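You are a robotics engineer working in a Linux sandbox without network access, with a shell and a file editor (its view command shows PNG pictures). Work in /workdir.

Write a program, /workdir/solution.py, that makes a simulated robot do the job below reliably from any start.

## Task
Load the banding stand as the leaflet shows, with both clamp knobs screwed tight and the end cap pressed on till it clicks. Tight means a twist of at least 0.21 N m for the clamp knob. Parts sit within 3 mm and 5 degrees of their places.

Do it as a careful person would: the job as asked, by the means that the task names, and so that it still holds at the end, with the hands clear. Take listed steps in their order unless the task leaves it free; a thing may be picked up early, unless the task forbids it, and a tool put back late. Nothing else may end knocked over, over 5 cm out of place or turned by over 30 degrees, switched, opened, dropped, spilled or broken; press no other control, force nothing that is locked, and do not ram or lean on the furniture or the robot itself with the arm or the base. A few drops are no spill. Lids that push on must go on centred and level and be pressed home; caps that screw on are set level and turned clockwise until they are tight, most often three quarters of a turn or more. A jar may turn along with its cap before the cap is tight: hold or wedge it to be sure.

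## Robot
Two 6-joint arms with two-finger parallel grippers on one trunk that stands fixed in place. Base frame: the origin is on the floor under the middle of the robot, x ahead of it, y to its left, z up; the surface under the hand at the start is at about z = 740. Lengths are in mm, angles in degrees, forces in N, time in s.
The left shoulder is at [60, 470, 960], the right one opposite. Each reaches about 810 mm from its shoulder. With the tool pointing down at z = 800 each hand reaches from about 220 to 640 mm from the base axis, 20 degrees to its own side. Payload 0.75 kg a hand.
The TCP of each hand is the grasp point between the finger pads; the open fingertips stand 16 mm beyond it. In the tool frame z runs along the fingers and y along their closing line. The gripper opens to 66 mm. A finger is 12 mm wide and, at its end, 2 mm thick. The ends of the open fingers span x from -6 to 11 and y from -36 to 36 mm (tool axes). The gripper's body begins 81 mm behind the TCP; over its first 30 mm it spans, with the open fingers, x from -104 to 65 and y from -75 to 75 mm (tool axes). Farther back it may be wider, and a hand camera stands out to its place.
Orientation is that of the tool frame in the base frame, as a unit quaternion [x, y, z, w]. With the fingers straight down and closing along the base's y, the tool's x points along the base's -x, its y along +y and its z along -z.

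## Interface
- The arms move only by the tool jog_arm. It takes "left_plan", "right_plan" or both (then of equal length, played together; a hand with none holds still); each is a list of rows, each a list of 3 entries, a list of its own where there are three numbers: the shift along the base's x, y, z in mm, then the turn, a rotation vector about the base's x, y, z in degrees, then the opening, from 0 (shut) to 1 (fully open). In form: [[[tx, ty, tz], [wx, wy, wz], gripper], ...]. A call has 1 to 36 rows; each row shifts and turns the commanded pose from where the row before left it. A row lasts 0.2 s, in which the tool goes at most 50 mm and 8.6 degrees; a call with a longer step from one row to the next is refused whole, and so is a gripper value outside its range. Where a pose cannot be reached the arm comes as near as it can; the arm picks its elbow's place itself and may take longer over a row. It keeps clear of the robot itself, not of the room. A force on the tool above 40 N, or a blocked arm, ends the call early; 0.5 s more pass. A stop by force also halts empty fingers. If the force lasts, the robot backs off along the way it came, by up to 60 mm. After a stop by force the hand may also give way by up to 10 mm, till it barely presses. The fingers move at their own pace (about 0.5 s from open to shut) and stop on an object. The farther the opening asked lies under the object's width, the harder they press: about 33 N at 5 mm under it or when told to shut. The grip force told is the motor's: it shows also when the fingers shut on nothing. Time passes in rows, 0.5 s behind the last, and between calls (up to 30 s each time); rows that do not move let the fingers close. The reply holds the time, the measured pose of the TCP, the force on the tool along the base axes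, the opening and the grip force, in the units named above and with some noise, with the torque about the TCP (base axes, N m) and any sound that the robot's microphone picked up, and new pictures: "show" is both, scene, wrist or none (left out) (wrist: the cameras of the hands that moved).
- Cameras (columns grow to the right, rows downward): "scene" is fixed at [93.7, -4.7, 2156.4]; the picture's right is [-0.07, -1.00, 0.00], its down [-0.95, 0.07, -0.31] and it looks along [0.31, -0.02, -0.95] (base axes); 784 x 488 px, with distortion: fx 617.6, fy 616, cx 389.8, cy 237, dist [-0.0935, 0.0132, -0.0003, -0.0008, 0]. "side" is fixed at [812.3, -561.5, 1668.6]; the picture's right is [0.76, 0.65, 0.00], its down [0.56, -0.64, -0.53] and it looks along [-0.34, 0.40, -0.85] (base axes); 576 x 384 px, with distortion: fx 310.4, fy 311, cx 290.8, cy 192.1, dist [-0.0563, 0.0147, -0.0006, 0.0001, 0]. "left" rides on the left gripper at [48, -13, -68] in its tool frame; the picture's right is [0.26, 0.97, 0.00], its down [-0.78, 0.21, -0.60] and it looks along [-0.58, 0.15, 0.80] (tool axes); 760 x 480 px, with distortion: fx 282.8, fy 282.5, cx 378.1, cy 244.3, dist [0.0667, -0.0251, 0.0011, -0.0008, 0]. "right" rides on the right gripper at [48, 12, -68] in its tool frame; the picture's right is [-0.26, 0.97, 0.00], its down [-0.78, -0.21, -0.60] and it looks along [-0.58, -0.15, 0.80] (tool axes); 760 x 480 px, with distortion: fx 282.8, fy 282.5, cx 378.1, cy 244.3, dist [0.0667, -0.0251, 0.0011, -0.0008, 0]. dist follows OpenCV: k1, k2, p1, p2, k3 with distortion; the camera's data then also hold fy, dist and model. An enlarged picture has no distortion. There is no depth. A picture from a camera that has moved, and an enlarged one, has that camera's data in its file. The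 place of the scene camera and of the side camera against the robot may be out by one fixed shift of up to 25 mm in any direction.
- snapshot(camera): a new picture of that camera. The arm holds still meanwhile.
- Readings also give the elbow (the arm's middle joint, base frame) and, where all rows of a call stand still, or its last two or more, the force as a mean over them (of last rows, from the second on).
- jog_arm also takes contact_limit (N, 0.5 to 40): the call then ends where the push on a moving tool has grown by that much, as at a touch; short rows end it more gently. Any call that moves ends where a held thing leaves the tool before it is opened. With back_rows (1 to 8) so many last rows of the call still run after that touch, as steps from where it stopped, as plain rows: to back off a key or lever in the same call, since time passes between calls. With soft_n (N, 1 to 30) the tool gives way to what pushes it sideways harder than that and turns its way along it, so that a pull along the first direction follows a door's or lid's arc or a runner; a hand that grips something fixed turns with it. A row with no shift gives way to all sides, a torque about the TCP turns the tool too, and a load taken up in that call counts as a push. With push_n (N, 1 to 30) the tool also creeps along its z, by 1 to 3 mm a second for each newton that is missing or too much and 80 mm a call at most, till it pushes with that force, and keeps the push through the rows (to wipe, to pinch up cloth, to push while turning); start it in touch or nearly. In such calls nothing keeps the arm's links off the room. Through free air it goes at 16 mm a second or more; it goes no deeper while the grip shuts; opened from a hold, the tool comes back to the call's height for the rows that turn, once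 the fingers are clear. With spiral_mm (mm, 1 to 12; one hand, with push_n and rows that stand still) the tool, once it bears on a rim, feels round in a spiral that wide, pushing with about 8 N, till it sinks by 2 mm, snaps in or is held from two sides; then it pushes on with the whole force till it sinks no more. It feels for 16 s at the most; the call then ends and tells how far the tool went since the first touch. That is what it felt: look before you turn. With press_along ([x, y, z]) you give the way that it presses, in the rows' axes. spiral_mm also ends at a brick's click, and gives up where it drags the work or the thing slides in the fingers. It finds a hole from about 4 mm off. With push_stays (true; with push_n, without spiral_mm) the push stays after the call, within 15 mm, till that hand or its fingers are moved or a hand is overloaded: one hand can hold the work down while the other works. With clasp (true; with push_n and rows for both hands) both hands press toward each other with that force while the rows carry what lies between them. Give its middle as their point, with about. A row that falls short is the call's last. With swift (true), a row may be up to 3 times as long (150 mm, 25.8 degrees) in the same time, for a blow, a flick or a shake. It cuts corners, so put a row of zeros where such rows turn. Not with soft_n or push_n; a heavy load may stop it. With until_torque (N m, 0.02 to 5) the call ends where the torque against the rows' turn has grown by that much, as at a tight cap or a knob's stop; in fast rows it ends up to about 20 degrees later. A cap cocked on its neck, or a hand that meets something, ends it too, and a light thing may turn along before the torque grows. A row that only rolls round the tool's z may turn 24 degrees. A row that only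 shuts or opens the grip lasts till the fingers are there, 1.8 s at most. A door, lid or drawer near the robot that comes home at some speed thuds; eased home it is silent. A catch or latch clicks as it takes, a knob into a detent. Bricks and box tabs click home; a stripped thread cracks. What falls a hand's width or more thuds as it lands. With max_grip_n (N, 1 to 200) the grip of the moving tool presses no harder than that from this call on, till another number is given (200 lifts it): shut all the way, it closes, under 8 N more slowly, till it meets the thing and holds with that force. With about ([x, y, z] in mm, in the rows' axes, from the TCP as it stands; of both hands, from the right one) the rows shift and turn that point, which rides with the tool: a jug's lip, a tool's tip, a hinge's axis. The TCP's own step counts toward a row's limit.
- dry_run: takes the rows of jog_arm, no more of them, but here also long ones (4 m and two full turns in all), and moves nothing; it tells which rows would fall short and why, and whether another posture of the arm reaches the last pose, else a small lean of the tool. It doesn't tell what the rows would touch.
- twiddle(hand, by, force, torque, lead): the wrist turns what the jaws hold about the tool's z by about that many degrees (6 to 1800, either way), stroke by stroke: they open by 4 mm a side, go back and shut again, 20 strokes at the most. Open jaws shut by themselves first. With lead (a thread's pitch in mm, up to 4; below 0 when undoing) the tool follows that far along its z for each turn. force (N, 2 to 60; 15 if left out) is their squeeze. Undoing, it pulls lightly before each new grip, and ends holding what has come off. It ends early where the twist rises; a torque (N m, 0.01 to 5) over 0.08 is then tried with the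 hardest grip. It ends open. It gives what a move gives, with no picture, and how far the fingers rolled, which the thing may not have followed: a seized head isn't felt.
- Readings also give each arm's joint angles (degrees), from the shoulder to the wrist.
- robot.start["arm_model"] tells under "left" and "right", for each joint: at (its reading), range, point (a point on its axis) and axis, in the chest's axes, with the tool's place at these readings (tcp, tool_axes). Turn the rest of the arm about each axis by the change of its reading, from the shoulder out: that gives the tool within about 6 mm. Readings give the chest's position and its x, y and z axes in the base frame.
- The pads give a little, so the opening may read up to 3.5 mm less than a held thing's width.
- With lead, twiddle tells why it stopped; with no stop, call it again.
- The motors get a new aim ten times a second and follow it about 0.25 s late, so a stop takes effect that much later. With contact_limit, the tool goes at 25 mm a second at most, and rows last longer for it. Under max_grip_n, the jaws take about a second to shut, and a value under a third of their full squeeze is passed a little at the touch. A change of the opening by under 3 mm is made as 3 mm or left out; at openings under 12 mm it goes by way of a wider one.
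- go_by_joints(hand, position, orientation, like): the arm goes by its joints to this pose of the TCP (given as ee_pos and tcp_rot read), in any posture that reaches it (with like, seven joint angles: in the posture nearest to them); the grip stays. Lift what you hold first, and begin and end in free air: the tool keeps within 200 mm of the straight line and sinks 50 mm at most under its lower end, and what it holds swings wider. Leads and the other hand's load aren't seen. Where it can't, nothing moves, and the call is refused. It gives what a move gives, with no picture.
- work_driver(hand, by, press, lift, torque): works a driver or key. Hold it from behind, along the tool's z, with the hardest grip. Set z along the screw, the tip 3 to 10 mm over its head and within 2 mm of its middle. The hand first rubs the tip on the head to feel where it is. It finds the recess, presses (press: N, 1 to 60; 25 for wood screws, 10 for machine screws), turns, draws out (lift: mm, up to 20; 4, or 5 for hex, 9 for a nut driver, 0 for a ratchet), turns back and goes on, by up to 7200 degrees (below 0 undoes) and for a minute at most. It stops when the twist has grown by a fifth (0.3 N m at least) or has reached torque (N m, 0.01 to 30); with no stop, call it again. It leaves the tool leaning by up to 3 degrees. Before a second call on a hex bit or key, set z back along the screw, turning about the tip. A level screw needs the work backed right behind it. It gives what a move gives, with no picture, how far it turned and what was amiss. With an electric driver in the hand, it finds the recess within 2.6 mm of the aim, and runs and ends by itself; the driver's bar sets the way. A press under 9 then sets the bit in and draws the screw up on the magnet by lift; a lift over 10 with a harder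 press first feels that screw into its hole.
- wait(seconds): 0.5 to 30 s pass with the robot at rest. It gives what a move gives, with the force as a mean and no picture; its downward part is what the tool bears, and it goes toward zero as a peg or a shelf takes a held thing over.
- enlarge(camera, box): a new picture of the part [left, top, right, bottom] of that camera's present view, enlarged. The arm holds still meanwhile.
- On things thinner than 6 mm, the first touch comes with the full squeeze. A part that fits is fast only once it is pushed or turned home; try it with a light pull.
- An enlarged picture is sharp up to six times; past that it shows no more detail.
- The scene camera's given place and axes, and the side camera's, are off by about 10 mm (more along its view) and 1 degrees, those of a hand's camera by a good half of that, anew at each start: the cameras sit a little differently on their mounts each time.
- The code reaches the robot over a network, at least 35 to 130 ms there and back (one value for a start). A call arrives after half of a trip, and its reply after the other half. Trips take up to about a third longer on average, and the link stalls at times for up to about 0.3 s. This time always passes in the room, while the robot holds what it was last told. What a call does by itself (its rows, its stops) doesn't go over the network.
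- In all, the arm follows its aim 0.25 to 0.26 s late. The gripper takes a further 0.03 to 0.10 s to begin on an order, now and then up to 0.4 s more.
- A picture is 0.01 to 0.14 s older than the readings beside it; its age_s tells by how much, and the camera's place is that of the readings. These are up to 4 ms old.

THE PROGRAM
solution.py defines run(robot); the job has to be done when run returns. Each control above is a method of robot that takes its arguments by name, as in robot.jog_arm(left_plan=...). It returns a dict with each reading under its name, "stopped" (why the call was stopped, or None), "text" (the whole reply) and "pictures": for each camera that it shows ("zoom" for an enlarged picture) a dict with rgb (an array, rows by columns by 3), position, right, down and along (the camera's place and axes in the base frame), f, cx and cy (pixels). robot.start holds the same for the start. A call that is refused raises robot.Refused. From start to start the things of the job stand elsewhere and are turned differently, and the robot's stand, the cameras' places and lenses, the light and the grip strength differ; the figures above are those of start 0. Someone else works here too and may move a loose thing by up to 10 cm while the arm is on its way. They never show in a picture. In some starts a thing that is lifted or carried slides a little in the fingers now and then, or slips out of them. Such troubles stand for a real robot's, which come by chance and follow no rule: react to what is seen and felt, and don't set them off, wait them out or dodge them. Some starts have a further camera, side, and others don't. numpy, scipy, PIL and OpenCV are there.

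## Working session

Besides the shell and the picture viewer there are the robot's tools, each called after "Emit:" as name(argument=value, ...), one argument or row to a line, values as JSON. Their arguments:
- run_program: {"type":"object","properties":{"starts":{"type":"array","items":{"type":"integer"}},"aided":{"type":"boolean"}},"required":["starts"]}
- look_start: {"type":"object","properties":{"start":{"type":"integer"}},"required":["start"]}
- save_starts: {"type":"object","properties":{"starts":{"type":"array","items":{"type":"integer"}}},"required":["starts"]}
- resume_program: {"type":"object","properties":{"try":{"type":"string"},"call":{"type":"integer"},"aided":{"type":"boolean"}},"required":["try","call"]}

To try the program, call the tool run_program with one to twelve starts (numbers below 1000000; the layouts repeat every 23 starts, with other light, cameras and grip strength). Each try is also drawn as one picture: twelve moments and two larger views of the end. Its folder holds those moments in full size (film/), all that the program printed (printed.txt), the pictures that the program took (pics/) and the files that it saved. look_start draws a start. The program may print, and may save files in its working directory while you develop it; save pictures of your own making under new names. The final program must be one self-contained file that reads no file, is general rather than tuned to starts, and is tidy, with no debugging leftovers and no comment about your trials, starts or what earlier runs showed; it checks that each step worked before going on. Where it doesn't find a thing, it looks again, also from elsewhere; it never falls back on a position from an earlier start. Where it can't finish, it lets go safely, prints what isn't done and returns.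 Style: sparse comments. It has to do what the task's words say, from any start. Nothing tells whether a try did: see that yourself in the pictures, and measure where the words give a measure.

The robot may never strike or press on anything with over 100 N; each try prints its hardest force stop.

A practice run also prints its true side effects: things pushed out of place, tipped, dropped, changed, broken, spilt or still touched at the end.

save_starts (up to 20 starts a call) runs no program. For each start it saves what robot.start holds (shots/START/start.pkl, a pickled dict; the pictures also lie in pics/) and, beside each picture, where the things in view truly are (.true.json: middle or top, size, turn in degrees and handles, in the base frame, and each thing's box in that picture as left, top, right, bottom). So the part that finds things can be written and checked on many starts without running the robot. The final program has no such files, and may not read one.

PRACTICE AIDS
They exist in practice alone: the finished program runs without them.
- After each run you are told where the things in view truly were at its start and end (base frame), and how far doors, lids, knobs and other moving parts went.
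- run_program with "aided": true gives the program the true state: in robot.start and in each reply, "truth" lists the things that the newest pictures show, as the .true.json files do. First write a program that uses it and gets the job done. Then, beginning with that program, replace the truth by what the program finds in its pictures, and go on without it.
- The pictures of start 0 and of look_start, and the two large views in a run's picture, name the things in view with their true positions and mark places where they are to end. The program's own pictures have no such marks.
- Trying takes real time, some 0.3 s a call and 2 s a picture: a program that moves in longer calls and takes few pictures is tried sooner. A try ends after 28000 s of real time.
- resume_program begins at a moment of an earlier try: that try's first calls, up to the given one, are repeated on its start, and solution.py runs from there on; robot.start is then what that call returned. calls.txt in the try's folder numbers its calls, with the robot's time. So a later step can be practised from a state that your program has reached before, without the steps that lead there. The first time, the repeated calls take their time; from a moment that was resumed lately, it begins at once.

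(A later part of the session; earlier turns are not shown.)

Emit:
run_program(
  starts=[4,1,2],
  aided=true,
)

```text
start 4: the program ran to its end; ended at 1383 s after 820 calls; force stops 0; side effects: none; picture: runs/018_start4/film.png
truly, at the start (base frame, mm): stand base middle [526.0, -133.0, 813.0], turned -95.0 degrees; brake disc middle [500.0, 107.0, 752.0], turned -94.0 degrees; yellow hub middle [411.0, -545.0, 760.0], turned -18.0 degrees; bundling film reel middle [659.0, 316.0, 795.0], turned 11.0 degrees; blue hub middle [506.0, 197.0, 760.0], turned -94.0 degrees; guide roller middle [590.0, 101.0, 798.0], turned -94.0 degrees; spacer sleeve middle [487.0, -573.0, 763.0], turned 10.0 degrees; green hub middle [520.0, 339.0, 762.0], turned -32.0 degrees; paper band roll middle [558.0, -533.0, 763.0], turned -162.0 degrees; keeper disc middle [414.0, -408.0, 752.0], turned 98.0 degrees; clamp knob middle [596.0, 191.0, 755.0], turned 86.0 degrees; clamp knob middle [416.0, -326.0, 755.0], turned -69.0 degrees; end cap middle [565.0, -403.0, 755.0], turned 87.0 degrees; hub board middle [489.0, -451.0, 753.0], turned -95.0 degrees; hub board middle [551.0, 194.0, 753.0], turned -94.0 degrees
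truly, at the end (base frame, mm): stand base middle [525.0, -133.0, 813.0], turned -95.0 degrees; brake disc middle [533.0, -33.0, 758.0], turned -166.0 degrees; yellow hub middle [533.0, -33.0, 774.0], turned 175.0 degrees; bundling film reel middle [533.0, -33.0, 820.0], turned -59.0 degrees; blue hub middle [534.0, -33.0, 866.0], turned -26.0 degrees; guide roller middle [524.0, -132.0, 804.0], turned -144.0 degrees; spacer sleeve middle [516.0, -233.0, 769.0], turned 60.0 degrees; green hub middle [515.0, -233.0, 800.0], turned 176.0 degrees; paper band roll middle [516.0, -232.0, 807.0], turned -73.0 degrees; keeper disc middle [516.0, -233.0, 826.0], turned 57.0 degrees; clamp knob middle [533.0, -33.0, 885.0], turned -118.0 degrees; clamp knob middle [516.0, -233.0, 837.0], turned 148.0 degrees; end cap middle [525.0, -133.0, 862.0], turned 127.0 degrees; hub board middle [489.0, -451.0, 753.0], turned -95.0 degrees
Trying again: the stand is not where it was.
The stand is loaded, the end cap has clicked and both knobs are tight.

start 1: the program ran to its end; ended at 1906 s after 1118 calls; force stops 0; side effects: none; picture: runs/018_start1/film.png
truly, at the start (base frame, mm): stand base middle [516.0, -26.0, 813.0], turned -93.0 degrees; brake disc middle [474.0, 207.0, 752.0], turned -93.0 degrees; yellow hub middle [533.0, -388.0, 760.0], turned 61.0 degrees; bundling film reel middle [640.0, 365.0, 795.0], turned -165.0 degrees; blue hub middle [479.0, 297.0, 760.0], turned -93.0 degrees; guide roller middle [564.0, 202.0, 798.0], turned -93.0 degrees; spacer sleeve middle [447.0, -214.0, 763.0], turned -78.0 degrees; green hub middle [464.0, 404.0, 764.0], turned -33.0 degrees; paper band roll middle [551.0, -253.0, 763.0], turned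 -150.0 degrees; keeper disc middle [433.0, -484.0, 750.0], turned 28.0 degrees; clamp knob middle [569.0, 292.0, 755.0], turned 87.0 degrees; clamp knob middle [396.0, -262.0, 753.0], turned 123.0 degrees; end cap middle [442.0, -410.0, 755.0], turned 2.0 degrees; hub board middle [488.0, -345.0, 753.0], turned -93.0 degrees
truly, at the end (base frame, mm): stand base middle [516.0, -26.0, 813.0], turned -93.0 degrees; brake disc middle [331.0, 134.0, 744.0], turned 174.0 degrees; yellow hub middle [533.0, -388.0, 760.0], turned 61.0 degrees; bundling film reel middle [640.0, 365.0, 795.0], turned -165.0 degrees; blue hub middle [479.0, 297.0, 760.0], turned -93.0 degrees; guide roller middle [564.0, 202.0, 798.0], turned -93.0 degrees; spacer sleeve middle [511.0, -126.0, 769.0], turned -27.0 degrees; green hub middle [464.0, 404.0, 764.0], turned -33.0 degrees; paper band roll middle [551.0, -253.0, 763.0], turned -150.0 degrees; keeper disc middle [433.0, -484.0, 750.0], turned 28.0 degrees; clamp knob middle [569.0, 292.0, 755.0], turned 87.0 degrees; clamp knob middle [396.0, -262.0, 753.0], turned 123.0 degrees; end cap middle [442.0, -410.0, 755.0], turned 2.0 degrees; hub board middle [488.0, -345.0, 753.0], turned -93.0 degrees; hub board middle [524.0, 294.0, 753.0], turned -93.0 degrees
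Trying again: the stand is not where it was.
Trying again: the stand is not where it was.
Trying again: the stand is not where it was.
Trying again: the stand is not where it was.
Trying again: the stand is not where it was.
Trying again: the stand is not where it was.
Trying again: the stand is not where it was.
Trying again: the stand is not where it was.
Cannot finish: the stand is not where it was. Not done: brake disc, green hub, yellow hub, paper roll, film reel, guide roller, keeper disc, blue hub, end cap, clamp knob, clamp knob.

start 2: the program ran to its end; ended at 1351 s after 788 calls; force stops 0; side effects: none; picture: runs/018_start2/film.png
truly, at the start (base frame, mm): stand base middle [550.0, 31.0, 813.0], turned -85.0 degrees; brake disc middle [509.0, 260.0, 752.0], turned -69.0 degrees; yellow hub middle [537.0, -412.0, 760.0], turned 61.0 degrees; bundling film reel middle [553.0, 466.0, 798.0], turned -15.0 degrees; blue hub middle [477.0, 344.0, 760.0], turned -69.0 degrees; guide roller middle [593.0, 292.0, 798.0], turned -69.0 degrees; spacer sleeve middle [663.0, -147.0, 755.0], turned -33.0 degrees; green hub middle [422.0, 479.0, 761.0], turned -155.0 degrees; paper band roll middle [656.0, -393.0, 763.0], turned -141.0 degrees; keeper disc middle [520.0, -232.0, 752.0], turned 129.0 degrees; clamp knob middle [561.0, 376.0, 755.0], turned 111.0 degrees; clamp knob middle [642.0, -278.0, 755.0], turned 116.0 degrees; end cap middle [475.0, -441.0, 747.0], turned -85.0 degrees; hub board middle [568.0, -289.0, 753.0], turned -85.0 degrees; hub board middle [519.0, 360.0, 753.0], turned -69.0 degrees
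truly, at the end (base frame, mm): stand base middle [549.0, 31.0, 813.0], turned -85.0 degrees; brake disc middle [540.0, 131.0, 758.0], turned -135.0 degrees; yellow hub middle [540.0, 130.0, 774.0], turned -161.0 degrees; bundling film reel middle [539.0, 130.0, 820.0], turned -66.0 degrees; blue hub middle [477.0, 344.0, 760.0], turned -69.0 degrees; guide roller middle [390.0, -150.0, 750.0], turned -46.0 degrees; spacer sleeve middle [557.0, -68.0, 769.0], turned -27.0 degrees; green hub middle [557.0, -69.0, 800.0], turned 30.0 degrees; paper band roll middle [557.0, -68.0, 807.0], turned -121.0 degrees; keeper disc middle [520.0, -232.0, 752.0], turned 129.0 degrees; clamp knob middle [561.0, 376.0, 755.0], turned 111.0 degrees; clamp knob middle [642.0, -278.0, 755.0], turned 116.0 degrees; end cap middle [475.0, -441.0, 747.0], turned -85.0 degrees; hub board middle [519.0, 360.0, 753.0], turned -69.0 degrees
Trying again: the brake disc is not where it was.
Trying again: the stand is not where it was.
Trying again: the stand is not where it was.
Trying again: the stand is not where it was.
Trying again: the guide roller is not where it was.
Trying again: the stand is not where it was.
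Trying again: the stand is not where it was.
Trying again: the guide roller is not where it was.
Trying again: the stand is not where it was.
Cannot finish: the stand is not where it was. Not done: guide roller, keeper disc, blue hub, end cap, clamp knob, clamp knob.
```

```bash
cd /workdir; cat > sm.sh <<'E'
for d in /workdir/runs/$1*; do echo "## $(basename $d)"; grep -E "survey|TROUBLE|LOOK_|REVISED|REFIT|HEARD|END|Error|Traceback|STOP${2:+|$2}" $d/out.txt | cut -c1-150; grep -v "^Trying" $d/printed.txt | tail -2; done
E
bash sm.sh 018
```

```text
## 018_start1
57 survey []
90 TROUBLE the stand is not where it was
149 REVISED []
156 LOOK_FOR brake disc 230 3 0.0 None
210 REVISED []
221 TROUBLE the stand is not where it was
270 REVISED []
277 LOOK_FOR brake disc 230 3 0.0 None
331 REVISED []
342 TROUBLE the stand is not where it was
401 REVISED []
408 LOOK_FOR brake disc 230 3 0.0 None
462 REVISED []
473 TROUBLE the stand is not where it was
532 REVISED []
539 LOOK_FOR brake disc 230 3 0.0 None
593 REVISED []
604 TROUBLE the stand is not where it was
653 REVISED []
660 LOOK_FOR brake disc 230 3 0.0 None
714 REVISED []
728 TROUBLE the stand is not where it was
787 REVISED []
794 LOOK_FOR brake disc 230 3 0.0 None
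848 REVISED []
859 TROUBLE the stand is not where it was
918 REVISED []
925 LOOK_FOR brake disc 230 3 0.0 None
979 REVISED []
991 TROUBLE the stand is not where it was
1040 REVISED []
1047 LOOK_FOR brake disc 230 3 0.0 None
1101 REVISED []
1112 TROUBLE the stand is not where it was
1118 END t 1906.4 cpu 99
Cannot finish: the stand is not where it was. Not done: brake disc, green hub, yellow hub, paper roll, film reel, guide roller, keeper disc, blue hub, end cap, clamp knob, clamp knob.
## 018_start2
57 survey []
71 STOP stopped in row 4 (right hand): the force on the tool changed by as much as was asked; the commanded 
114 STOP stopped in row 4 (left hand): the force on the tool changed by as much as was asked; the commanded p
126 TROUBLE the brake disc is not where it was
133 LOOK_ON_POST 3 0.89 (array([-0.3,  0.4, -0. ]), 1)
252 TROUBLE the stand is not where it was
311 REVISED []
318 LOOK_FOR guide roller 230 3 0.75 (array([336.1, 103.3, 750.7]), 91)
324 LOOK_FOR guide roller 130 3 0.74 (array([336.1, 103.5, 751.5]), 90)
335 TROUBLE the stand is not where it was
384 REVISED ['guide roller']
390 LOOK_FOR guide roller 130 3 0.6 (array([ 300.6, -157.8,  750.8]), 90)
396 LOOK_FOR guide roller 230 3 0.75 (array([ 303.6, -153.5,  751.3]), 90)
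402 LOOK_FOR guide roller 130 3 0.49 (array([ 301.3, -151.4,  751.1]), 90)
412 TROUBLE the stand is not where it was
471 REVISED []
477 LOOK_FOR guide roller 230 3 0.78 (array([ 362.9, -121.3,  750.9]), 90)
483 LOOK_FOR guide roller 130 3 0.79 (array([ 362.8, -121.5,  751.3]), 90)
500 TROUBLE the guide roller is not where it was
507 LOOK_FOR guide roller 230 3 0.75 (array([ 389.6, -250.8,  750.9]), 90)
513 LOOK_FOR guide roller 130 3 0.43 (array([ 390.9, -248.7,  751.3]), 90)
523 TROUBLE the stand is not where it was
572 REVISED ['guide roller']
578 LOOK_FOR guide roller 130 3 0.81 (array([ 301.8, -155.3,  750.9]), 90)
584 LOOK_FOR guide roller 230 3 0.76 (array([ 301.8, -155.2,  750.9]), 90)
590 LOOK_FOR guide roller 130 3 0.57 (array([ 291.1, -168.7,  751.1]), 90)
600 TROUBLE the stand is not where it was
659 REVISED []
665 LOOK_FOR guide roller 230 3 0.75 (array([ 363.5, -152.7,  751. ]), 90)
671 LOOK_FOR guide roller 130 3 0.79 (array([ 363.3, -152.6,  751.2]), 90)
688 TROUBLE the guide roller is not where it was
695 LOOK_FOR guide roller 230 3 0.73 (array([ 423., -252.,  751.]), 91)
701 LOOK_FOR guide roller 130 3 0.81 (array([ 422.7, -252.4,  751.3]), 90)
711 TROUBLE the stand is not where it was
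760 REVISED []
766 LOOK_FOR guide roller 230 3 0.52 (array([ 305.2, -151.7,  750.8]), 88)
772 LOOK_FOR guide roller 130 3 0.55 (array([ 303.9, -150.9,  751.3]), 90)
782 TROUBLE the stand is not where it was
788 END t 1350.8 cpu 107
Cannot finish: the stand is not where it was. Not done: guide roller, keeper disc, blue hub, end cap, clamp knob, clamp knob.
## 018_start4
57 survey []
90 STOP stopped in row 3 (left hand): the force on the tool changed by as much as was asked; the commanded p
150 TROUBLE the stand is not where it was
209 REVISED []
215 LOOK_FOR yellow hub 230 3 0.02 (array([ 301.4, -168.8,  763.8]), 123)
269 REVISED []
286 STOP stopped in row 5 (left hand): the force on the tool changed by as much as was asked; the commanded p
287 STOP stopped in row 3 (left hand): the force on the tool changed by as much as was asked; the commanded p
288 STOP stopped in row 11 (left hand): the force on the tool changed by as much as was asked; the commanded 
289 STOP stopped in row 3 (left hand): the force on the tool changed by as much as was asked; the commanded p
439 HEARD snap
820 END t 1383.3 cpu 68
The stand is loaded, the end cap has clicked and both knobs are tight.
```

```bash
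cd /workdir && ls && wc -l lib/*.py && cat lib/a_geom.py lib/b_shapes.py
```

```text
build.py
cal.pkl
dev.py
devlog.py
devtail.py
ed.py
fake.py
fin.py
lib
lint.py
m.py
mont.py
old
pics
plot.py
rd.py
runs
shots
sm.sh
snd.py
solution.py
src
start0
t1.py
t10.py
t2.py
t3.py
t4.py
t5.py
t6.py
t7.py
t8.py
t9.py
v
x
  145 lib/a_geom.py
  173 lib/b_shapes.py
  363 lib/c_vision.py
  169 lib/d_arm.py
  246 lib/e_scene.py
  241 lib/f_plan.py
  533 lib/g_job.py
 1870 total
"""Loads the banding stand as its leaflet shows. Lengths are in mm, angles in degrees."""
import collections
import copy
import functools
import itertools
import math

import cv2
import numpy as np
from scipy.optimize import least_squares
from scipy.spatial import ConvexHull
from scipy.spatial.transform import Rotation

DEG = math.pi / 180
UP = np.array([0.0, 0.0, 1.0])
TABLE = 740.0


class Trouble(Exception):
    """A move did not work out."""


class Astray(Trouble):
    """The table is not as the robot remembers it."""


class Lost(Trouble):
    """A part cannot be found."""


# ---------------------------------------------------------------- poses

def unit(v):
    v = np.asarray(v, float)
    return v / (np.linalg.norm(v, axis=-1, keepdims=True) + 1e-12)


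def norm(v):
    return float(np.linalg.norm(v))


def wrap(angle):
    return (angle + 180) % 360 - 180


def heading(v):
    return math.atan2(v[1], v[0]) / DEG


def angle_between(a, b):
    return math.acos(min(1.0, max(-1.0, float(unit(a) @ unit(b))))) / DEG


def shift(x=0.0, y=0.0, z=0.0):
    pose = np.eye(4)
    pose[:3, 3] = x, y, z
    return pose


def turn(x=0.0, y=0.0, z=0.0):
    pose = np.eye(4)
    pose[:3, :3] = cv2.Rodrigues(np.array([x, y, z], float) * DEG)[0]
    return pose


def turn_about(point, vector):
    return shift(*point) @ turn(*vector) @ shift(*-np.asarray(point))


def rotation_vector(pose):
    return Rotation.from_matrix(pose[:3, :3]).as_rotvec() / DEG


def inverse(pose):
    out = np.eye(4)
    out[:3, :3] = pose[:3, :3].T
    out[:3, 3] = -pose[:3, 3] @ pose[:3, :3]
    return out


def apply(pose, points):
    return np.asarray(points, float) @ pose[:3, :3].T + pose[:3, 3]


def step_between(a, b):
    return b[:3, 3] - a[:3, 3], rotation_vector(b @ inverse(a))


def blend(a, b, share):
    move, spin = step_between(a, b)
    return shift(*share * move) @ turn_about(a[:3, 3], share * spin) @ a


def aligning(a, b):
    """Rotation vector that turns direction a into direction b."""
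    axis = np.cross(a, b)
    if norm(axis) < 1e-9:
        axis = np.cross(a, [0.6, 0.8, 0.0])
    return unit(axis) * angle_between(a, b)


# ---------------------------------------------------------------- arm geometry

SHOULDER = {"left": np.array([60.0, 470.0, 960.0]), "right": np.array([60.0, -470.0, 960.0])}
UPPER_ARM = np.array([59.55, 0.0, 300.0])
FOREARM, HAND = 300.0, 199.75
JOINT_LOW = np.array([-170, -100, 28, -168, 11, -168])
JOINT_HIGH = np.array([170, 68, 170, 168, 120, 168])
FULL_OPENING = 66.0


def arm_frames(side, q):
    upper = shift(*SHOULDER[side]) @ turn(z=q[0]) @ turn(y=q[1])
    elbow = upper @ shift(*UPPER_ARM) @ turn(y=q[2] - 90)
    wrist = elbow @ shift(x=FOREARM) @ turn(x=q[3]) @ turn(y=q[4]) @ turn(x=q[5])
    return elbow, wrist, wrist @ shift(x=HAND) @ turn(y=90)


def forward(side, q):
    return arm_frames(side, q)[2]


def solve_joints(side, tool, flipped=False):
    w = tool[:3, 3] - tool[:3, 2] * HAND - SHOULDER[side]
    upper, reach = math.hypot(UPPER_ARM[0], UPPER_ARM[2]), math.sqrt(w @ w)
    if not 60 < reach < upper + FOREARM:
        return None
    rise = math.asin(w[2] / reach) / DEG
    at_shoulder = math.acos((upper ** 2 + reach ** 2 - FOREARM ** 2) / (2 * upper * reach)) / DEG
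    at_wrist = math.acos((FOREARM ** 2 + reach ** 2 - upper ** 2) / (2 * FOREARM * reach)) / DEG
    waist, pitch = heading(w), at_wrist - rise
    shoulder = 90 - rise - at_shoulder - math.atan2(UPPER_ARM[0], UPPER_ARM[2]) / DEG
    m = (turn(z=waist) @ turn(y=pitch))[:3, :3].T @ tool[:3, :3]
    bend = math.acos(min(1.0, max(-1.0, m[0, 2]))) / DEG
    twist, roll = math.atan2(m[1, 2], -m[2, 2]) / DEG, math.atan2(m[0, 1], -m[0, 0]) / DEG
    if flipped:
        twist, bend, roll = wrap(twist + 180), -bend, wrap(roll + 180)
    return np.array([waist, shoulder, pitch + 90 - shoulder, twist, bend, roll])


def tool_pose(point, azimuth, lean):
    """Fingers down, then leaned so that they point towards the azimuth; the camera is behind."""
    return shift(*point) @ turn(z=azimuth) @ turn(y=180 - lean)


# ---------------------------------------------------------------- shapes

def ring(radius, z, spacing):
    count = int(np.clip(2 * math.pi * radius / spacing, 8, 72))
    a = (np.arange(count) + 0.5) * 2 * math.pi / count
    c, s = np.cos(a), np.sin(a)
    return np.stack([radius * c, radius * s, 0 * a + z, -s, c, 0 * a], 1)


def segment(a, b, spacing):
    a, b = np.array(a, float), np.array(b, float)
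    count = int(np.clip(norm(b - a) / spacing, 2, 48))
    points = a + (np.arange(count)[:, None] + 0.5) / count * (b - a)
    return np.hstack([points, np.tile(unit(b - a), (count, 1))])


def behind_hull(points, eye, planes, grow):
    start = points @ planes[:, :3].T + planes[:, 3] - grow
    rate = (eye - points) @ planes[:, :3].T + 1e-9
    cut = -start / rate
    return np.where(rate < 0, cut, 0).max(1, initial=0) < np.where(rate > 0, cut, 1).min(1, initial=1)


class Round:
    """A turned shape with its origin in the middle of its underside. Outlines are rows of point and tangent."""

    def __init__(self, profile, bore=0.0, colour=None, marks=()):
        self.profile, self.bore, self.colour = profile, bore, colour
        self.radius, self.height = np.max(profile, 0).astype(float)
        self.middle = np.array([0, 0, self.height / 2])
        self.extent = math.hypot(self.radius, self.height / 2)
        self.rings = list(profile) + [(r, z) for r in (bore, *marks) if r for z in (0, self.height)]
        pairs = [(a, b) for a, b in zip(profile, profile[1:]) if b[1] > a[1]]
        self.walls = [(a[0], a[1], b[1]) for a, b in pairs if a[0] == b[0]]
        self.solids = np.array([(min(a[0], b[0]), a[1], b[1]) for a, b in pairs], float)
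        self.reversible = np.allclose([(r, self.height - z) for r, z in profile[::-1]], profile)

    def hides(self, points, eye, grow=-0.15):
        radius, low, high = (self.solids + [grow, -grow, grow]).T[:, :, None]
        d = eye - points + 1e-7
        a, b = (d[:, :2] ** 2).sum(1), (points[:, :2] * d[:, :2]).sum(1)
        root = np.sqrt(np.maximum(b * b - a * ((points[:, :2] ** 2).sum(1) - radius ** 2), 0))
        u, v = (low - points[:, 2]) / d[:, 2], (high - points[:, 2]) / d[:, 2]
        enter = np.maximum((-b - root) / a, np.minimum(u, v)).clip(0)
        leave = np.minimum((-b + root) / a, np.maximum(u, v)).clip(None, 1)
        return (enter < leave).any(0)

    def outline(self, eye, spacing):
        lines = [ring(r, z, spacing) for r, z in self.rings]
        for (r, low, high), sign in itertools.product(self.walls, (-1, 1)):
            if norm(eye[:2]) > r:
                a = heading(eye) * DEG + sign * math.acos(r / norm(eye[:2]))
                x, y = r * math.cos(a), r * math.sin(a)
                lines.append(segment([x, y, low], [x, y, high], spacing))
        lines = np.vstack(lines)
        return lines[~self.hides(lines[:, :3], eye)]

    @functools.cache
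    def skin(self, spacing):
        path = [(self.bore, 0), *self.profile, (self.bore, self.height)]
        spots = np.vstack([segment([*a, 0], [*b, 0], spacing) for a, b in zip(path, path[1:])])
        return np.vstack([ring(r, z, spacing)[:, :3] for r, z in spots[:, :2]])


class Slab:
    """A plate with upright pins."""
    colour = None

    def __init__(self, size, pins, bevel=0.0):
        self.half, self.height, self.edge = np.array(size[:2]) / 2, size[2], size[2] - bevel
        self.pins = [(pin, np.array([x, y, size[2]], float)) for pin, x, y in pins]
        self.corners = np.array([[-1, -1], [1, -1], [1, 1], [-1, 1]]) * self.half
        self.middle = np.array([0.0, 0.0, size[2]])
        self.extent = norm(self.half) + 20

    def with_pin(self, pin, at):
        slab = copy.copy(self)
        slab.pins = self.pins + [(pin, at)]
        return slab

    def hides(self, points, eye, grow=-0.15):
        return np.any([pin.hides(points - at, eye - at, grow) for pin, at in self.pins], 0)

    def outline(self, eye, spacing):
        lines = []
        for a, b in zip(self.corners, np.roll(self.corners, -1, 0)):
            lines.append(segment([*a, self.edge], [*b, self.edge], 1.5 * spacing))
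            if (eye[:2] - a) @ unit(a + b) > 0.25 * eye[2]:
                lines.append(segment([*a, 0], [*b, 0], 3 * spacing))
        for pin, at in self.pins:
            nearness = norm(eye - at - pin.middle) / norm(eye)
            lines.append(pin.outline(eye - at, spacing * nearness) + [*at, 0, 0, 0])
        lines = np.vstack(lines)
        return lines[~self.hides(lines[:, :3], eye)]

    def skin(self, spacing):
        sides = zip(self.corners, np.roll(self.corners, -1, 0))
        rim = [segment([*a, self.height], [*b, self.height], spacing)[:, :3] for a, b in sides]
        return np.vstack(rim + [pin.skin(spacing) + at for pin, at in self.pins])


def tube(radius, height, bore, colour, marks=()):
    return Round([(radius, 0), (radius, height)], bore, colour, marks)


def hub(height, colour):
    return Round([(29, 0), (29, 8), (18.3, 8), (18.3, height - 3), (15.3, height)], 5.5, colour)


def threaded_post(length):
    return Round([(5, 0), (5, length - 12.5), (4, length - 11.5), (4, length - 1.3), (2.7, length)])


# hue, hue tolerance, saturation range, brightness range relative to the table
RED = (0, 12, 0.5, 1, 0.45, 9)
ORANGE = (24, 9, 0.62, 1, 0.5, 9)
TAN = (31, 10, 0.33, 0.62, 0.45, 9)
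YELLOW = (45, 9, 0.48, 1, 0.6, 9)
GREEN = (133, 22, 0.45, 1, 0.3, 9)
BLUE = (216, 14, 0.45, 1, 0.45, 9)
WHITE = (0, 180, 0, 0.22, 1.3, 9)
PALE = (0, 180, 0, 0.22, 1.1, 9)
CARDBOARD = (33, 16, 0.25, 0.8, 0, 9)
BLACK = (0, 180, 0, 0.3, 0, 0.75)

STAND = Slab((300, 110, 14), [(threaded_post(131.5), -100, 0), (Round([(4, 0), (4, 106.7), (2.7, 108)]), 0, 0),
                              (threaded_post(83.5), 100, 0)], bevel=1.5)
BOARDS = [Slab((260, 180, 8), [(Round([(3.5, 0), (3.5, 18)]), x, 45)]) for x in (-90, 90)]
SHAPES = {
    "brake disc": tube(22, 8, 5.5, RED),
    "yellow hub": hub(24, YELLOW),
    "blue hub": Round([(15.3, 0), (18.3, 3), (18.3, 16), (29, 16), (29, 24)], 5.5, BLUE),
    "green hub": hub(32, GREEN),
    "guide roller": tube(11, 100, 4.5, ORANGE),
    "film reel": tube(28, 100, 19, PALE, [22.5]),
    "paper roll": tube(28, 30, 19, TAN),
    "keeper disc": tube(29, 8, 5.5, WHITE),
    "clamp knob": Round([(9, 0), (9, 3), (15.7, 3), (15.7, 15)], 4.2, BLACK),
    "end cap": Round([(9, 0), (9, 12), (5, 15)], 0, BLACK),
    "spacer sleeve": tube(11, 30, 5.5, None),
}

FINGER = np.array([[8.3, 0, 16], [-2, 0, 16], [8.3, 1.5, 16], [-2, 1.5, 16], [17, 20, -27], [17, 3, -27],
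                   [-21, 4, -34], [-15, 22, -30], [-24, 6, -62], [-24, 30, -62], [20, 6, -62], [20, 30, -62]])
KNUCKLE = np.array([[17, 3, -27], [17, 20, -27]]
                   + [[x, y, z] for x, z in ((27, -38), (27, -52), (20, -62), (0, -45)) for y in (3, 28)])


def box(x, y, z):
    return np.array(list(itertools.product(x, y, z)), float)


def planes_of(corners):
    return np.unique(ConvexHull(corners).equations.round(6), axis=0)


class Fingers:
    colour, middle, extent = None, np.zeros(3), 90.0

    def __init__(self, width):
        self.width = width
        self.pieces = [(piece + [0, width / 2, 0]) * [1, sign, 1] for sign in (-1, 1) for piece in (FINGER, KNUCKLE)]
        self.planes = [planes_of(piece) for piece in self.pieces]

    def hides(self, points, eye, grow):
        return np.any([behind_hull(points, eye, planes, grow) for planes in self.planes], 0)

    def outline(self, eye, spacing):
        corners = np.array([[16.2, 18.1, -24], [8.3, 0.14, 16], [-2, 0, 16], [-19.5, 4.67, -34]]) + [0, self.width / 2, 0]
        chains = corners * [1, -1, 1], corners[::-1]
        return np.vstack([segment(a, b, 1.5 * spacing) for chain in chains for a, b in zip(chain, chain[1:])])
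```

```bash
cd /workdir && cat lib/c_vision.py
```

```text
# ---------------------------------------------------------------- pictures and outline fitting

class Unknown:
    def __init__(self, spread):
        self.spread = np.array(spread, float)
        self.x = np.zeros(len(spread))


class Body:
    """A shape at an adjustable pose, given in the base frame or, while held, in the tool frame."""

    def __init__(self, shape, pose, spread=(30, 30, 0.1, 0.05, 0.05, 5), name="", held=False):
        self.shape, self.name, self.held, self.fast = shape, name, held, False
        self.place(pose, spread)

    def place(self, pose, spread=None):
        self.origin = pose
        self.change = Unknown(self.change.spread if spread is None else spread)

    def locate(self):
        x = self.change.x
        return shift(*x[:3]) @ turn_about(apply(self.origin, self.shape.middle), x[3:]) @ self.origin

    pose = property(locate)

    @property
    def middle(self):
        return apply(self.origin, self.shape.middle) + self.change.x[:3]

    @property
    def tilt(self):
        return angle_between(self.pose[:3, 2], UP)


def camera_pose(picture):
    pose = shift(*picture["position"])
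    u, _, v = np.linalg.svd(np.array([picture[k] for k in ("right", "down", "along")], float).T)
    pose[:3, :3] = u @ v
    return pose


class View:
    """One picture of a hand camera."""

    def __init__(self, arm, picture):
        self.arm, self.fingers = arm, Fingers(arm.width)
        self.reading = solve_joints(arm.side, camera_pose(picture) @ inverse(arm.mount), arm.reading[4] < 0)
        self.load = gravity_load(arm.side, self.reading)
        self.slack = Unknown([0.4, 0.4, 0.4, 0.12, 0.12, 0.12])
        self.focal = np.array([picture["f"], picture.get("fy", picture["f"])])
        self.centre = np.array([picture["cx"], picture["cy"]])
        self.dist = np.array(picture.get("dist", np.zeros(5)), float)
        rgb = np.ascontiguousarray(picture["rgb"], np.uint8)
        self.size = np.array(rgb.shape[1::-1])
        self.hsv = cv2.cvtColor(cv2.GaussianBlur(rgb, (0, 0), 1.0), cv2.COLOR_RGB2HSV_FULL)
        tones = cv2.GaussianBlur(np.sqrt(rgb.astype(np.float32) + 12), (0, 0), 0.8) * 3000
        self.tones = tones.astype(np.uint16)
        gx, gy = cv2.Sobel(tones, -1, 1, 0, scale=0.125), cv2.Sobel(tones, -1, 0, 1, scale=0.125)
        xx, yy, xy = (cv2.transform(a * b, np.ones((1, 3))) for a, b in ((gx, gx), (gy, gy), (gx, gy)))
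        self.noise = math.sqrt(np.median(xx[::3, ::3])) * 1.15 + 12
        gain = 127 * self.strength(np.sqrt(xx + yy)) / (xx + yy + 1)
        self.edges = np.dstack([(xx - yy) * gain, 2 * xy * gain]).astype(np.int8)
        self.update()

    def strength(self, slope):
        excess = np.maximum(slope / self.noise - 1.5, 0)
        return excess / (excess + 3)

    def locate(self):
        x = self.slack.x
        tool = self.arm.forward(self.reading + self.arm.offset.x + self.arm.flex.x * self.load)
        return shift(*x[:3]) @ tool @ turn(*x[3:]) @ self.arm.lens()

    def update(self):
        self.pose, self.lens = self.locate(), self.arm.lens()
        self.tool = self.pose @ inverse(self.lens)

    def distortion(self, x, y):
        k1, k2, p1, p2, k3 = self.dist
        r2 = np.minimum(x * x + y * y, 2.9)
        swell = r2 * (k1 + r2 * (k2 + r2 * k3))
        return x * swell + 2 * p1 * x * y + p2 * (r2 + 2 * x * x), y * swell + p1 * (r2 + 2 * y * y) + 2 * p2 * x * y

    def project(self, points, pose=None):
        pose = self.pose if pose is None else pose
        local = (points - pose[:3, 3]) @ pose[:3, :3]
        depth = np.maximum(local[..., 2], 1e-3)
        x, y = np.clip(local[..., 0] / depth, -3, 3), np.clip(local[..., 1] / depth, -3, 3)
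        dx, dy = self.distortion(x, y)
        return np.stack([x + dx, y + dy], -1) * self.focal + self.centre

    def ray(self, pixel):
        seen = ideal = (np.asarray(pixel) - self.centre) / self.focal
        for _ in range(10):
            ideal = seen - self.distortion(*ideal)
        return unit([*ideal, 1])

    def inside(self, pixels, margin=4):
        return ((pixels > margin) & (pixels < self.size - 1 - margin)).all(-1)

    def sample(self, image, pixels):
        at = np.clip(np.rint(pixels).astype(int), 0, self.size - 1)
        return image[at[..., 1], at[..., 0]]

    def coloured(self, hsv, colour):
        hue, tolerance, pale, vivid, dark, bright = colour
        s, v = hsv[..., 1], hsv[..., 2]
        hues = np.abs(wrap(np.arange(256) * 360 / 256 - hue)) <= tolerance
        return hues[hsv[..., 0]] & (s >= 255 * pale) & (s <= 255 * vivid) & (v >= min(dark * self.arm.level, 235)) \
            & (v <= bright * self.arm.level)

    def clear_area(self):
        mask = np.ones(self.size[::-1], np.uint8)
        for piece in self.fingers.pieces:
            shares = np.linspace(0, 1, 12)[:, None, None, None]
            points = (piece[:, None] * shares + piece * (1 - shares)).reshape(-1, 3)
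            points = points[apply(inverse(self.lens), points)[:, 2] > 4]
            cv2.fillConvexPoly(mask, cv2.convexHull(self.project(points, self.lens).astype(np.int32)), 0)
        return cv2.erode(mask, np.ones((9, 9), np.uint8), borderValue=0) > 0


class Sighting:
    """The visible outline of a body in a view."""

    def __init__(self, view, body, others=(), spacing=4.0):
        self.view, self.body, self.others = view, body, others
        self.camera = view.lens if body.held else view.pose
        pose, eye = body.pose, self.camera[:3, 3]
        self.scale = view.focal[0] / norm(body.middle - eye)
        lines = body.shape.outline(apply(inverse(pose), eye), spacing / self.scale)
        shown = self.shows(apply(pose, lines[:, :3]))
        self.share, self.count = shown.mean(), int(shown.sum())
        self.points = apply(pose, lines[shown, :3])
        self.pixels = view.project(self.points, self.camera)
        along = unit(view.project(self.points + 0.05 * lines[shown, 3:] @ pose[:3, :3].T, self.camera) - self.pixels)
        self.normals = np.stack([-along[:, 1], along[:, 0]], 1)
        self.facing = np.stack([along[:, 1] ** 2 - along[:, 0] ** 2, -2 * along.prod(1)], 1)
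        self.flow = (view.project(self.points + 0.05 * np.eye(3)[:, None], self.camera) - self.pixels) / 0.05

    def shows(self, points):
        view, body = self.view, self.body
        shown = view.inside(view.project(points, self.camera))
        if isinstance(body.shape, Fingers) or not shown.any():
            return shown
        parent = view.tool if body.held else np.eye(4)
        points, eye = apply(parent, points), view.pose[:3, 3]
        shown &= ~view.fingers.hides(apply(inverse(view.tool), points), view.lens[:3, 3], 1.0)
        here = apply(parent, body.middle) - eye
        for other in self.others:
            frame = view.tool if other.held else np.eye(4)
            there = apply(frame, other.middle) - eye
            overlap = 1.2 * (body.shape.extent / norm(here) + other.shape.extent / norm(there))
            if other is not body and norm(here / norm(here) - there / norm(there)) < overlap:
                local = inverse(frame @ other.pose)
                shown &= ~other.shape.hides(apply(local, points), apply(local, eye), 0.6 if other.held else -0.5)
        return shown

    def find_edges(self, reach):
        """Distance along each normal to the likeliest edge, and that edge's strength."""
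        step = max(0.5, reach / 6)
        offsets = np.arange(-int((2.2 * reach + 2) / step), int((2.2 * reach + 2) / step) + 1) * step
        across = self.pixels[:, None] + offsets[:, None] * self.normals[:, None]
        aside = 1.5 * self.normals[:, None, ::-1] * [1, -1]
        tones = sum(cv2.remap(self.view.tones, (across + k * aside).astype(np.float32), None, cv2.INTER_CUBIC,
                              borderMode=cv2.BORDER_REPLICATE) / np.float32(3) for k in (-1, 0, 1))
        slope = np.linalg.norm(tones[:, 2:] - tones[:, :-2], axis=-1) / (2 * step)
        before, here, after, offsets = slope[:, :-2], slope[:, 1:-1], slope[:, 2:], offsets[2:-2]
        strength = self.view.strength(here) * ((here > before) & (here >= after))
        best = np.arange(self.count), (strength * np.exp(-0.5 * (offsets / reach) ** 2)).argmax(1)
        bend = np.minimum(before[best] - 2 * here[best] + after[best], -1e-6)
        return offsets[best[1]] + step * np.clip(0.5 * (before[best] - after[best]) / bend, -0.5, 0.5), strength[best]

    def support(self):
        tolerance = math.hypot(0.8, 0.3 * self.scale)
        miss, strength = self.find_edges(1.5 * tolerance)
        found = unit(self.view.sample(self.view.edges, self.pixels + miss[:, None] * self.normals))
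        parallel = np.clip((found * self.facing).sum(1) * 2 - 0.8, 0, 1)
        return float(np.mean(np.minimum(strength * 1.6, 1) * parallel * np.exp(-0.5 * (miss / tolerance) ** 2)))

    def colour_share(self):
        shape, pose = self.body.shape, self.body.pose
        skin = shape.skin(shape.extent / 4)
        points = apply(pose, skin[~shape.hides(skin, apply(inverse(pose), self.camera[:3, 3]))])
        pixels = self.view.project(points[self.shows(points)], self.camera)
        return self.view.coloured(self.view.sample(self.view.hsv, pixels), shape.colour).sum() / max(len(pixels), 1)

    def shifted_support(self, shifts):
        pixels = self.pixels + np.tensordot(shifts, self.flow, 1)
        return (self.view.sample(self.view.edges, pixels) * self.facing).sum((1, 2)) / (127 * self.count)


def sightings_of(pairs, others=(), spacing=4.0):
    return [s for s in (Sighting(view, body, others, spacing) for view, body in pairs) if s.count >= 8]


def fit_outlines(pairs, unknowns, reaches, others=()):
    """Adjusts the unknowns until the outlines lie on picture edges, sought within each reach in turn."""
    ends = np.cumsum([len(u.x) for u in unknowns])
    stiffness = 1 / np.concatenate([u.spread for u in unknowns]) ** 2

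    def twists(locate, depends):
        out = np.zeros((6, ends[-1]))
        for unknown, end in zip(unknowns, ends):
            if unknown in depends:
                back = inverse(locate())
                for i in range(len(unknown.x)):
                    unknown.x[i] += 1e-4
                    d = locate() @ back / 1e-4
                    unknown.x[i] -= 1e-4
                    out[:, end - len(unknown.x) + i] = *d[:3, 3], d[2, 1], d[0, 2], d[1, 0]
        return out

    for reach in reaches:
        terms, cameras = [], {}
        bodies = {body: twists(body.locate, [body.change]) for body in {body for _, body in pairs}}
        for s in sightings_of(pairs, others):
            view, arm, held = s.view, s.view.arm, s.body.held
            if (view, held) not in cameras:
                cameras[view, held] = twists(arm.lens if held else view.locate, [*arm.errors, arm.eye, view.slack])
            pixels = max(1.3, reach * s.scale)
            miss, strength = s.find_edges(pixels)
            pull = (s.flow * s.normals).sum(-1).T
            weight = strength * min(1, 60 / s.count) / (0.5 + (0.25 * s.scale) ** 2)
            terms.append((np.hstack([pull, np.cross(s.points, pull)]), bodies[s.body] - cameras[view, held],
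                          miss, weight, 0.5 * pixels))
        x = np.concatenate([u.x for u in unknowns])
        step = np.zeros_like(x)
        for power in (1, 1, 2, 2):
            normal, gradient = np.diag(stiffness), -stiffness * x
            for slope, twist, miss, weight, width in terms:
                weighted = slope.T * weight / (1 + ((slope @ (twist @ step) - miss) / width) ** 2) ** power
                normal += twist.T @ (weighted @ slope @ twist)
                gradient += twist.T @ (weighted @ miss)
            step = np.linalg.solve(normal, gradient)
        for unknown, end in zip(unknowns, ends):
            unknown.x += step[end - len(unknown.x):end]
        for view in {view for view, _ in pairs}:
            view.update()


def match_quality(body, views, others=()):
    """From 0 to 1, how well the views bear the body out by outline and by colour."""
    seen = sightings_of([(view, body) for view in views], others)
    weights = np.array([s.share for s in seen])
    if weights.sum() < 0.1:
        return 0.0
    outline = np.average([s.support() for s in seen], weights=weights)
    if body.shape.colour is None:
        return outline
    return outline * min(1.0, 0.3 + 1.4 * np.average([s.colour_share() for s in seen], weights=weights))


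def slide_to_edges(body, views, reach, others=(), step=1.5):
    """Shifts a body, level or else along the finger pads, to where most of its outline meets edges."""
    ticks = np.arange(-reach, reach + 0.01, step)
    shifts = np.array(list(itertools.product(ticks, ticks, [0.0])))[:, [0, 2, 1] if body.held else [0, 1, 2]]
    seen = sightings_of([(view, body) for view in views], others, 5.0)
    if not seen:
        return 0.0
    score = sum(s.share * s.shifted_support(shifts) for s in seen) / (sum(s.share for s in seen) + 0.2)
    body.place(shift(*shifts[score.argmax()]) @ body.pose)
    return score.max()


def best_views(views, point, count):
    def worth(view):
        pixel, eye = view.project(point), view.pose[:3, 3]
        covered = view.fingers.hides(apply(inverse(view.tool), [point]), view.lens[:3, 3], 2.0)[0]
        return 0.0 if covered or not view.inside(pixel, 15) else 1 / norm(point - eye)
    rated = sorted(((worth(view), view) for view in views), key=lambda pair: -pair[0])
    return [view for value, view in rated[:count] if value > 0]


# ---------------------------------------------------------------- calibration

WORK_LOW, WORK_HIGH = np.array([230.0, -700.0]), np.array([750.0, 700.0])
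LANDMARKS = "brake disc", "yellow hub", "blue hub", "green hub", "guide roller", "paper roll", "keeper disc"


def table_grid(step, z):
    x, y = (np.arange(low, high, step) for low, high in zip(WORK_LOW, WORK_HIGH))
    return np.stack([*np.meshgrid(x, y, indexing="ij"), np.full((len(x), len(y)), z)], -1)


def table_level(views):
    values = []
    for view in views:
        pixels = view.project(table_grid(15, TABLE)[5:-5, 12:-12])
        values.append(view.sample(view.hsv, pixels)[view.sample(view.clear_area, pixels)][:, 2])
    return float(np.median(np.concatenate(values)))


def calibrate_lens(arm, views):
    """Finds how the camera sits on the hand from the dark outline of the fingers."""
    pairs = [(view, Body(view.fingers, np.eye(4), held=True)) for view in views if view.fingers.width > 15]
    ticks = np.arange(-18, 18.1, 1.5)
    shifts, score = np.array(list(itertools.product(ticks, repeat=3))), 0
    for view, body in pairs[::2]:
        lines = body.shape.outline(None, 3.0)
        shade = cv2.GaussianBlur(np.log(view.tones.mean(2, dtype=np.float32)), (0, 0), 2.5)
        slope = np.dstack([-cv2.Sobel(shade, -1, 0, 1), cv2.Sobel(shade, -1, 1, 0)]) / 8
        along = unit(view.project(lines[:, :3] + lines[:, 3:], arm.mount) - view.project(lines[:, :3], arm.mount))
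        pixels = view.project(lines[:, :3] - shifts[:, None], arm.mount)
        score += np.tanh((view.sample(slope, pixels) * along).sum(-1) / 0.025).mean(1)
    arm.eye.x[:3] = shifts[score.argmax()]
    for view in views:
        view.update()
    fit_outlines(pairs, [arm.eye], [1.2, 0.8, 0.5, 0.4])
    for view in views:
        view.update()


def colour_spots(view, shape):
    """Directions, in the camera's frame, of the patches that have a part's colour and size."""
    mask = view.coloured(view.hsv, shape.colour).astype(np.uint8)
    clear, spots = view.clear_area, []
    size = math.sqrt(shape.radius ** 2 * 0.75 + shape.radius * shape.height * 0.3)
    for contour in cv2.findContours(cv2.medianBlur(mask, 3), cv2.RETR_EXTERNAL, cv2.CHAIN_APPROX_NONE)[0]:
        m = cv2.moments(cv2.convexHull(contour))
        if m["m00"] < 40 or view.sample(clear, contour[:, 0]).mean() < 0.9:
            continue
        ray = view.ray([m["m10"] / m["m00"], m["m01"] / m["m00"]])
        way = view.pose[:3, :3] @ ray
        distance = (TABLE + 8 + shape.height / 2 - view.pose[2, 3]) / min(way[2], -0.01)
        point = view.pose[:3, 3] + way * distance
        radius = math.sqrt(m["m00"] / math.pi * ray[2] ** 3) * distance / view.focal[0]
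        if 0.65 < radius / size < 1.4 and np.all((point[:2] > WORK_LOW) & (point[:2] < WORK_HIGH)):
            spots.append((view, ray, point))
    return spots


def calibrate_by_colours(arms, views):
    """A first estimate of the joints' misreadings, from coloured parts seen in many views."""
    def miss(spot, point):
        view, ray, _ = spot
        return (view.pose[:3, :3] @ ray - unit(point - view.pose[:3, 3])) / DEG

    marks, groups = [], []
    for name in LANDMARKS:
        spots = [spot for view in views for spot in colour_spots(view, SHAPES[name])]
        group = max(([s for s in spots if norm(miss(s, spot[2])) < 10] for spot in spots), key=len, default=[])
        if len(group) >= 3:
            marks.append(np.median([s[2] for s in group], 0))
            groups.append(group)
    if len(marks) < 3:
        raise Trouble("too few parts in sight to calibrate the arms")

    def residuals(x):
        for arm, offset in zip(arms, x[:12].reshape(2, 6)):
            arm.offset.x = offset.copy()
        for view in views:
            view.update()
        moves = x[12:].reshape(-1, 3)
        misses = [miss(spot, mark + move) / 0.5 for mark, move, group in zip(marks, moves, groups) for spot in group]
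        return np.concatenate([*misses, *(arm.offset.x / arm.offset.spread for arm in arms), *(moves / [60, 60, 4])])

    x = np.zeros(12 + 3 * len(marks))
    for loss, scale in (("soft_l1", 3.0), ("cauchy", 2.0)):
        x = least_squares(residuals, x, loss=loss, f_scale=scale, x_scale=[1] * 12 + [8] * (len(x) - 12), max_nfev=10).x
    residuals(x)
```

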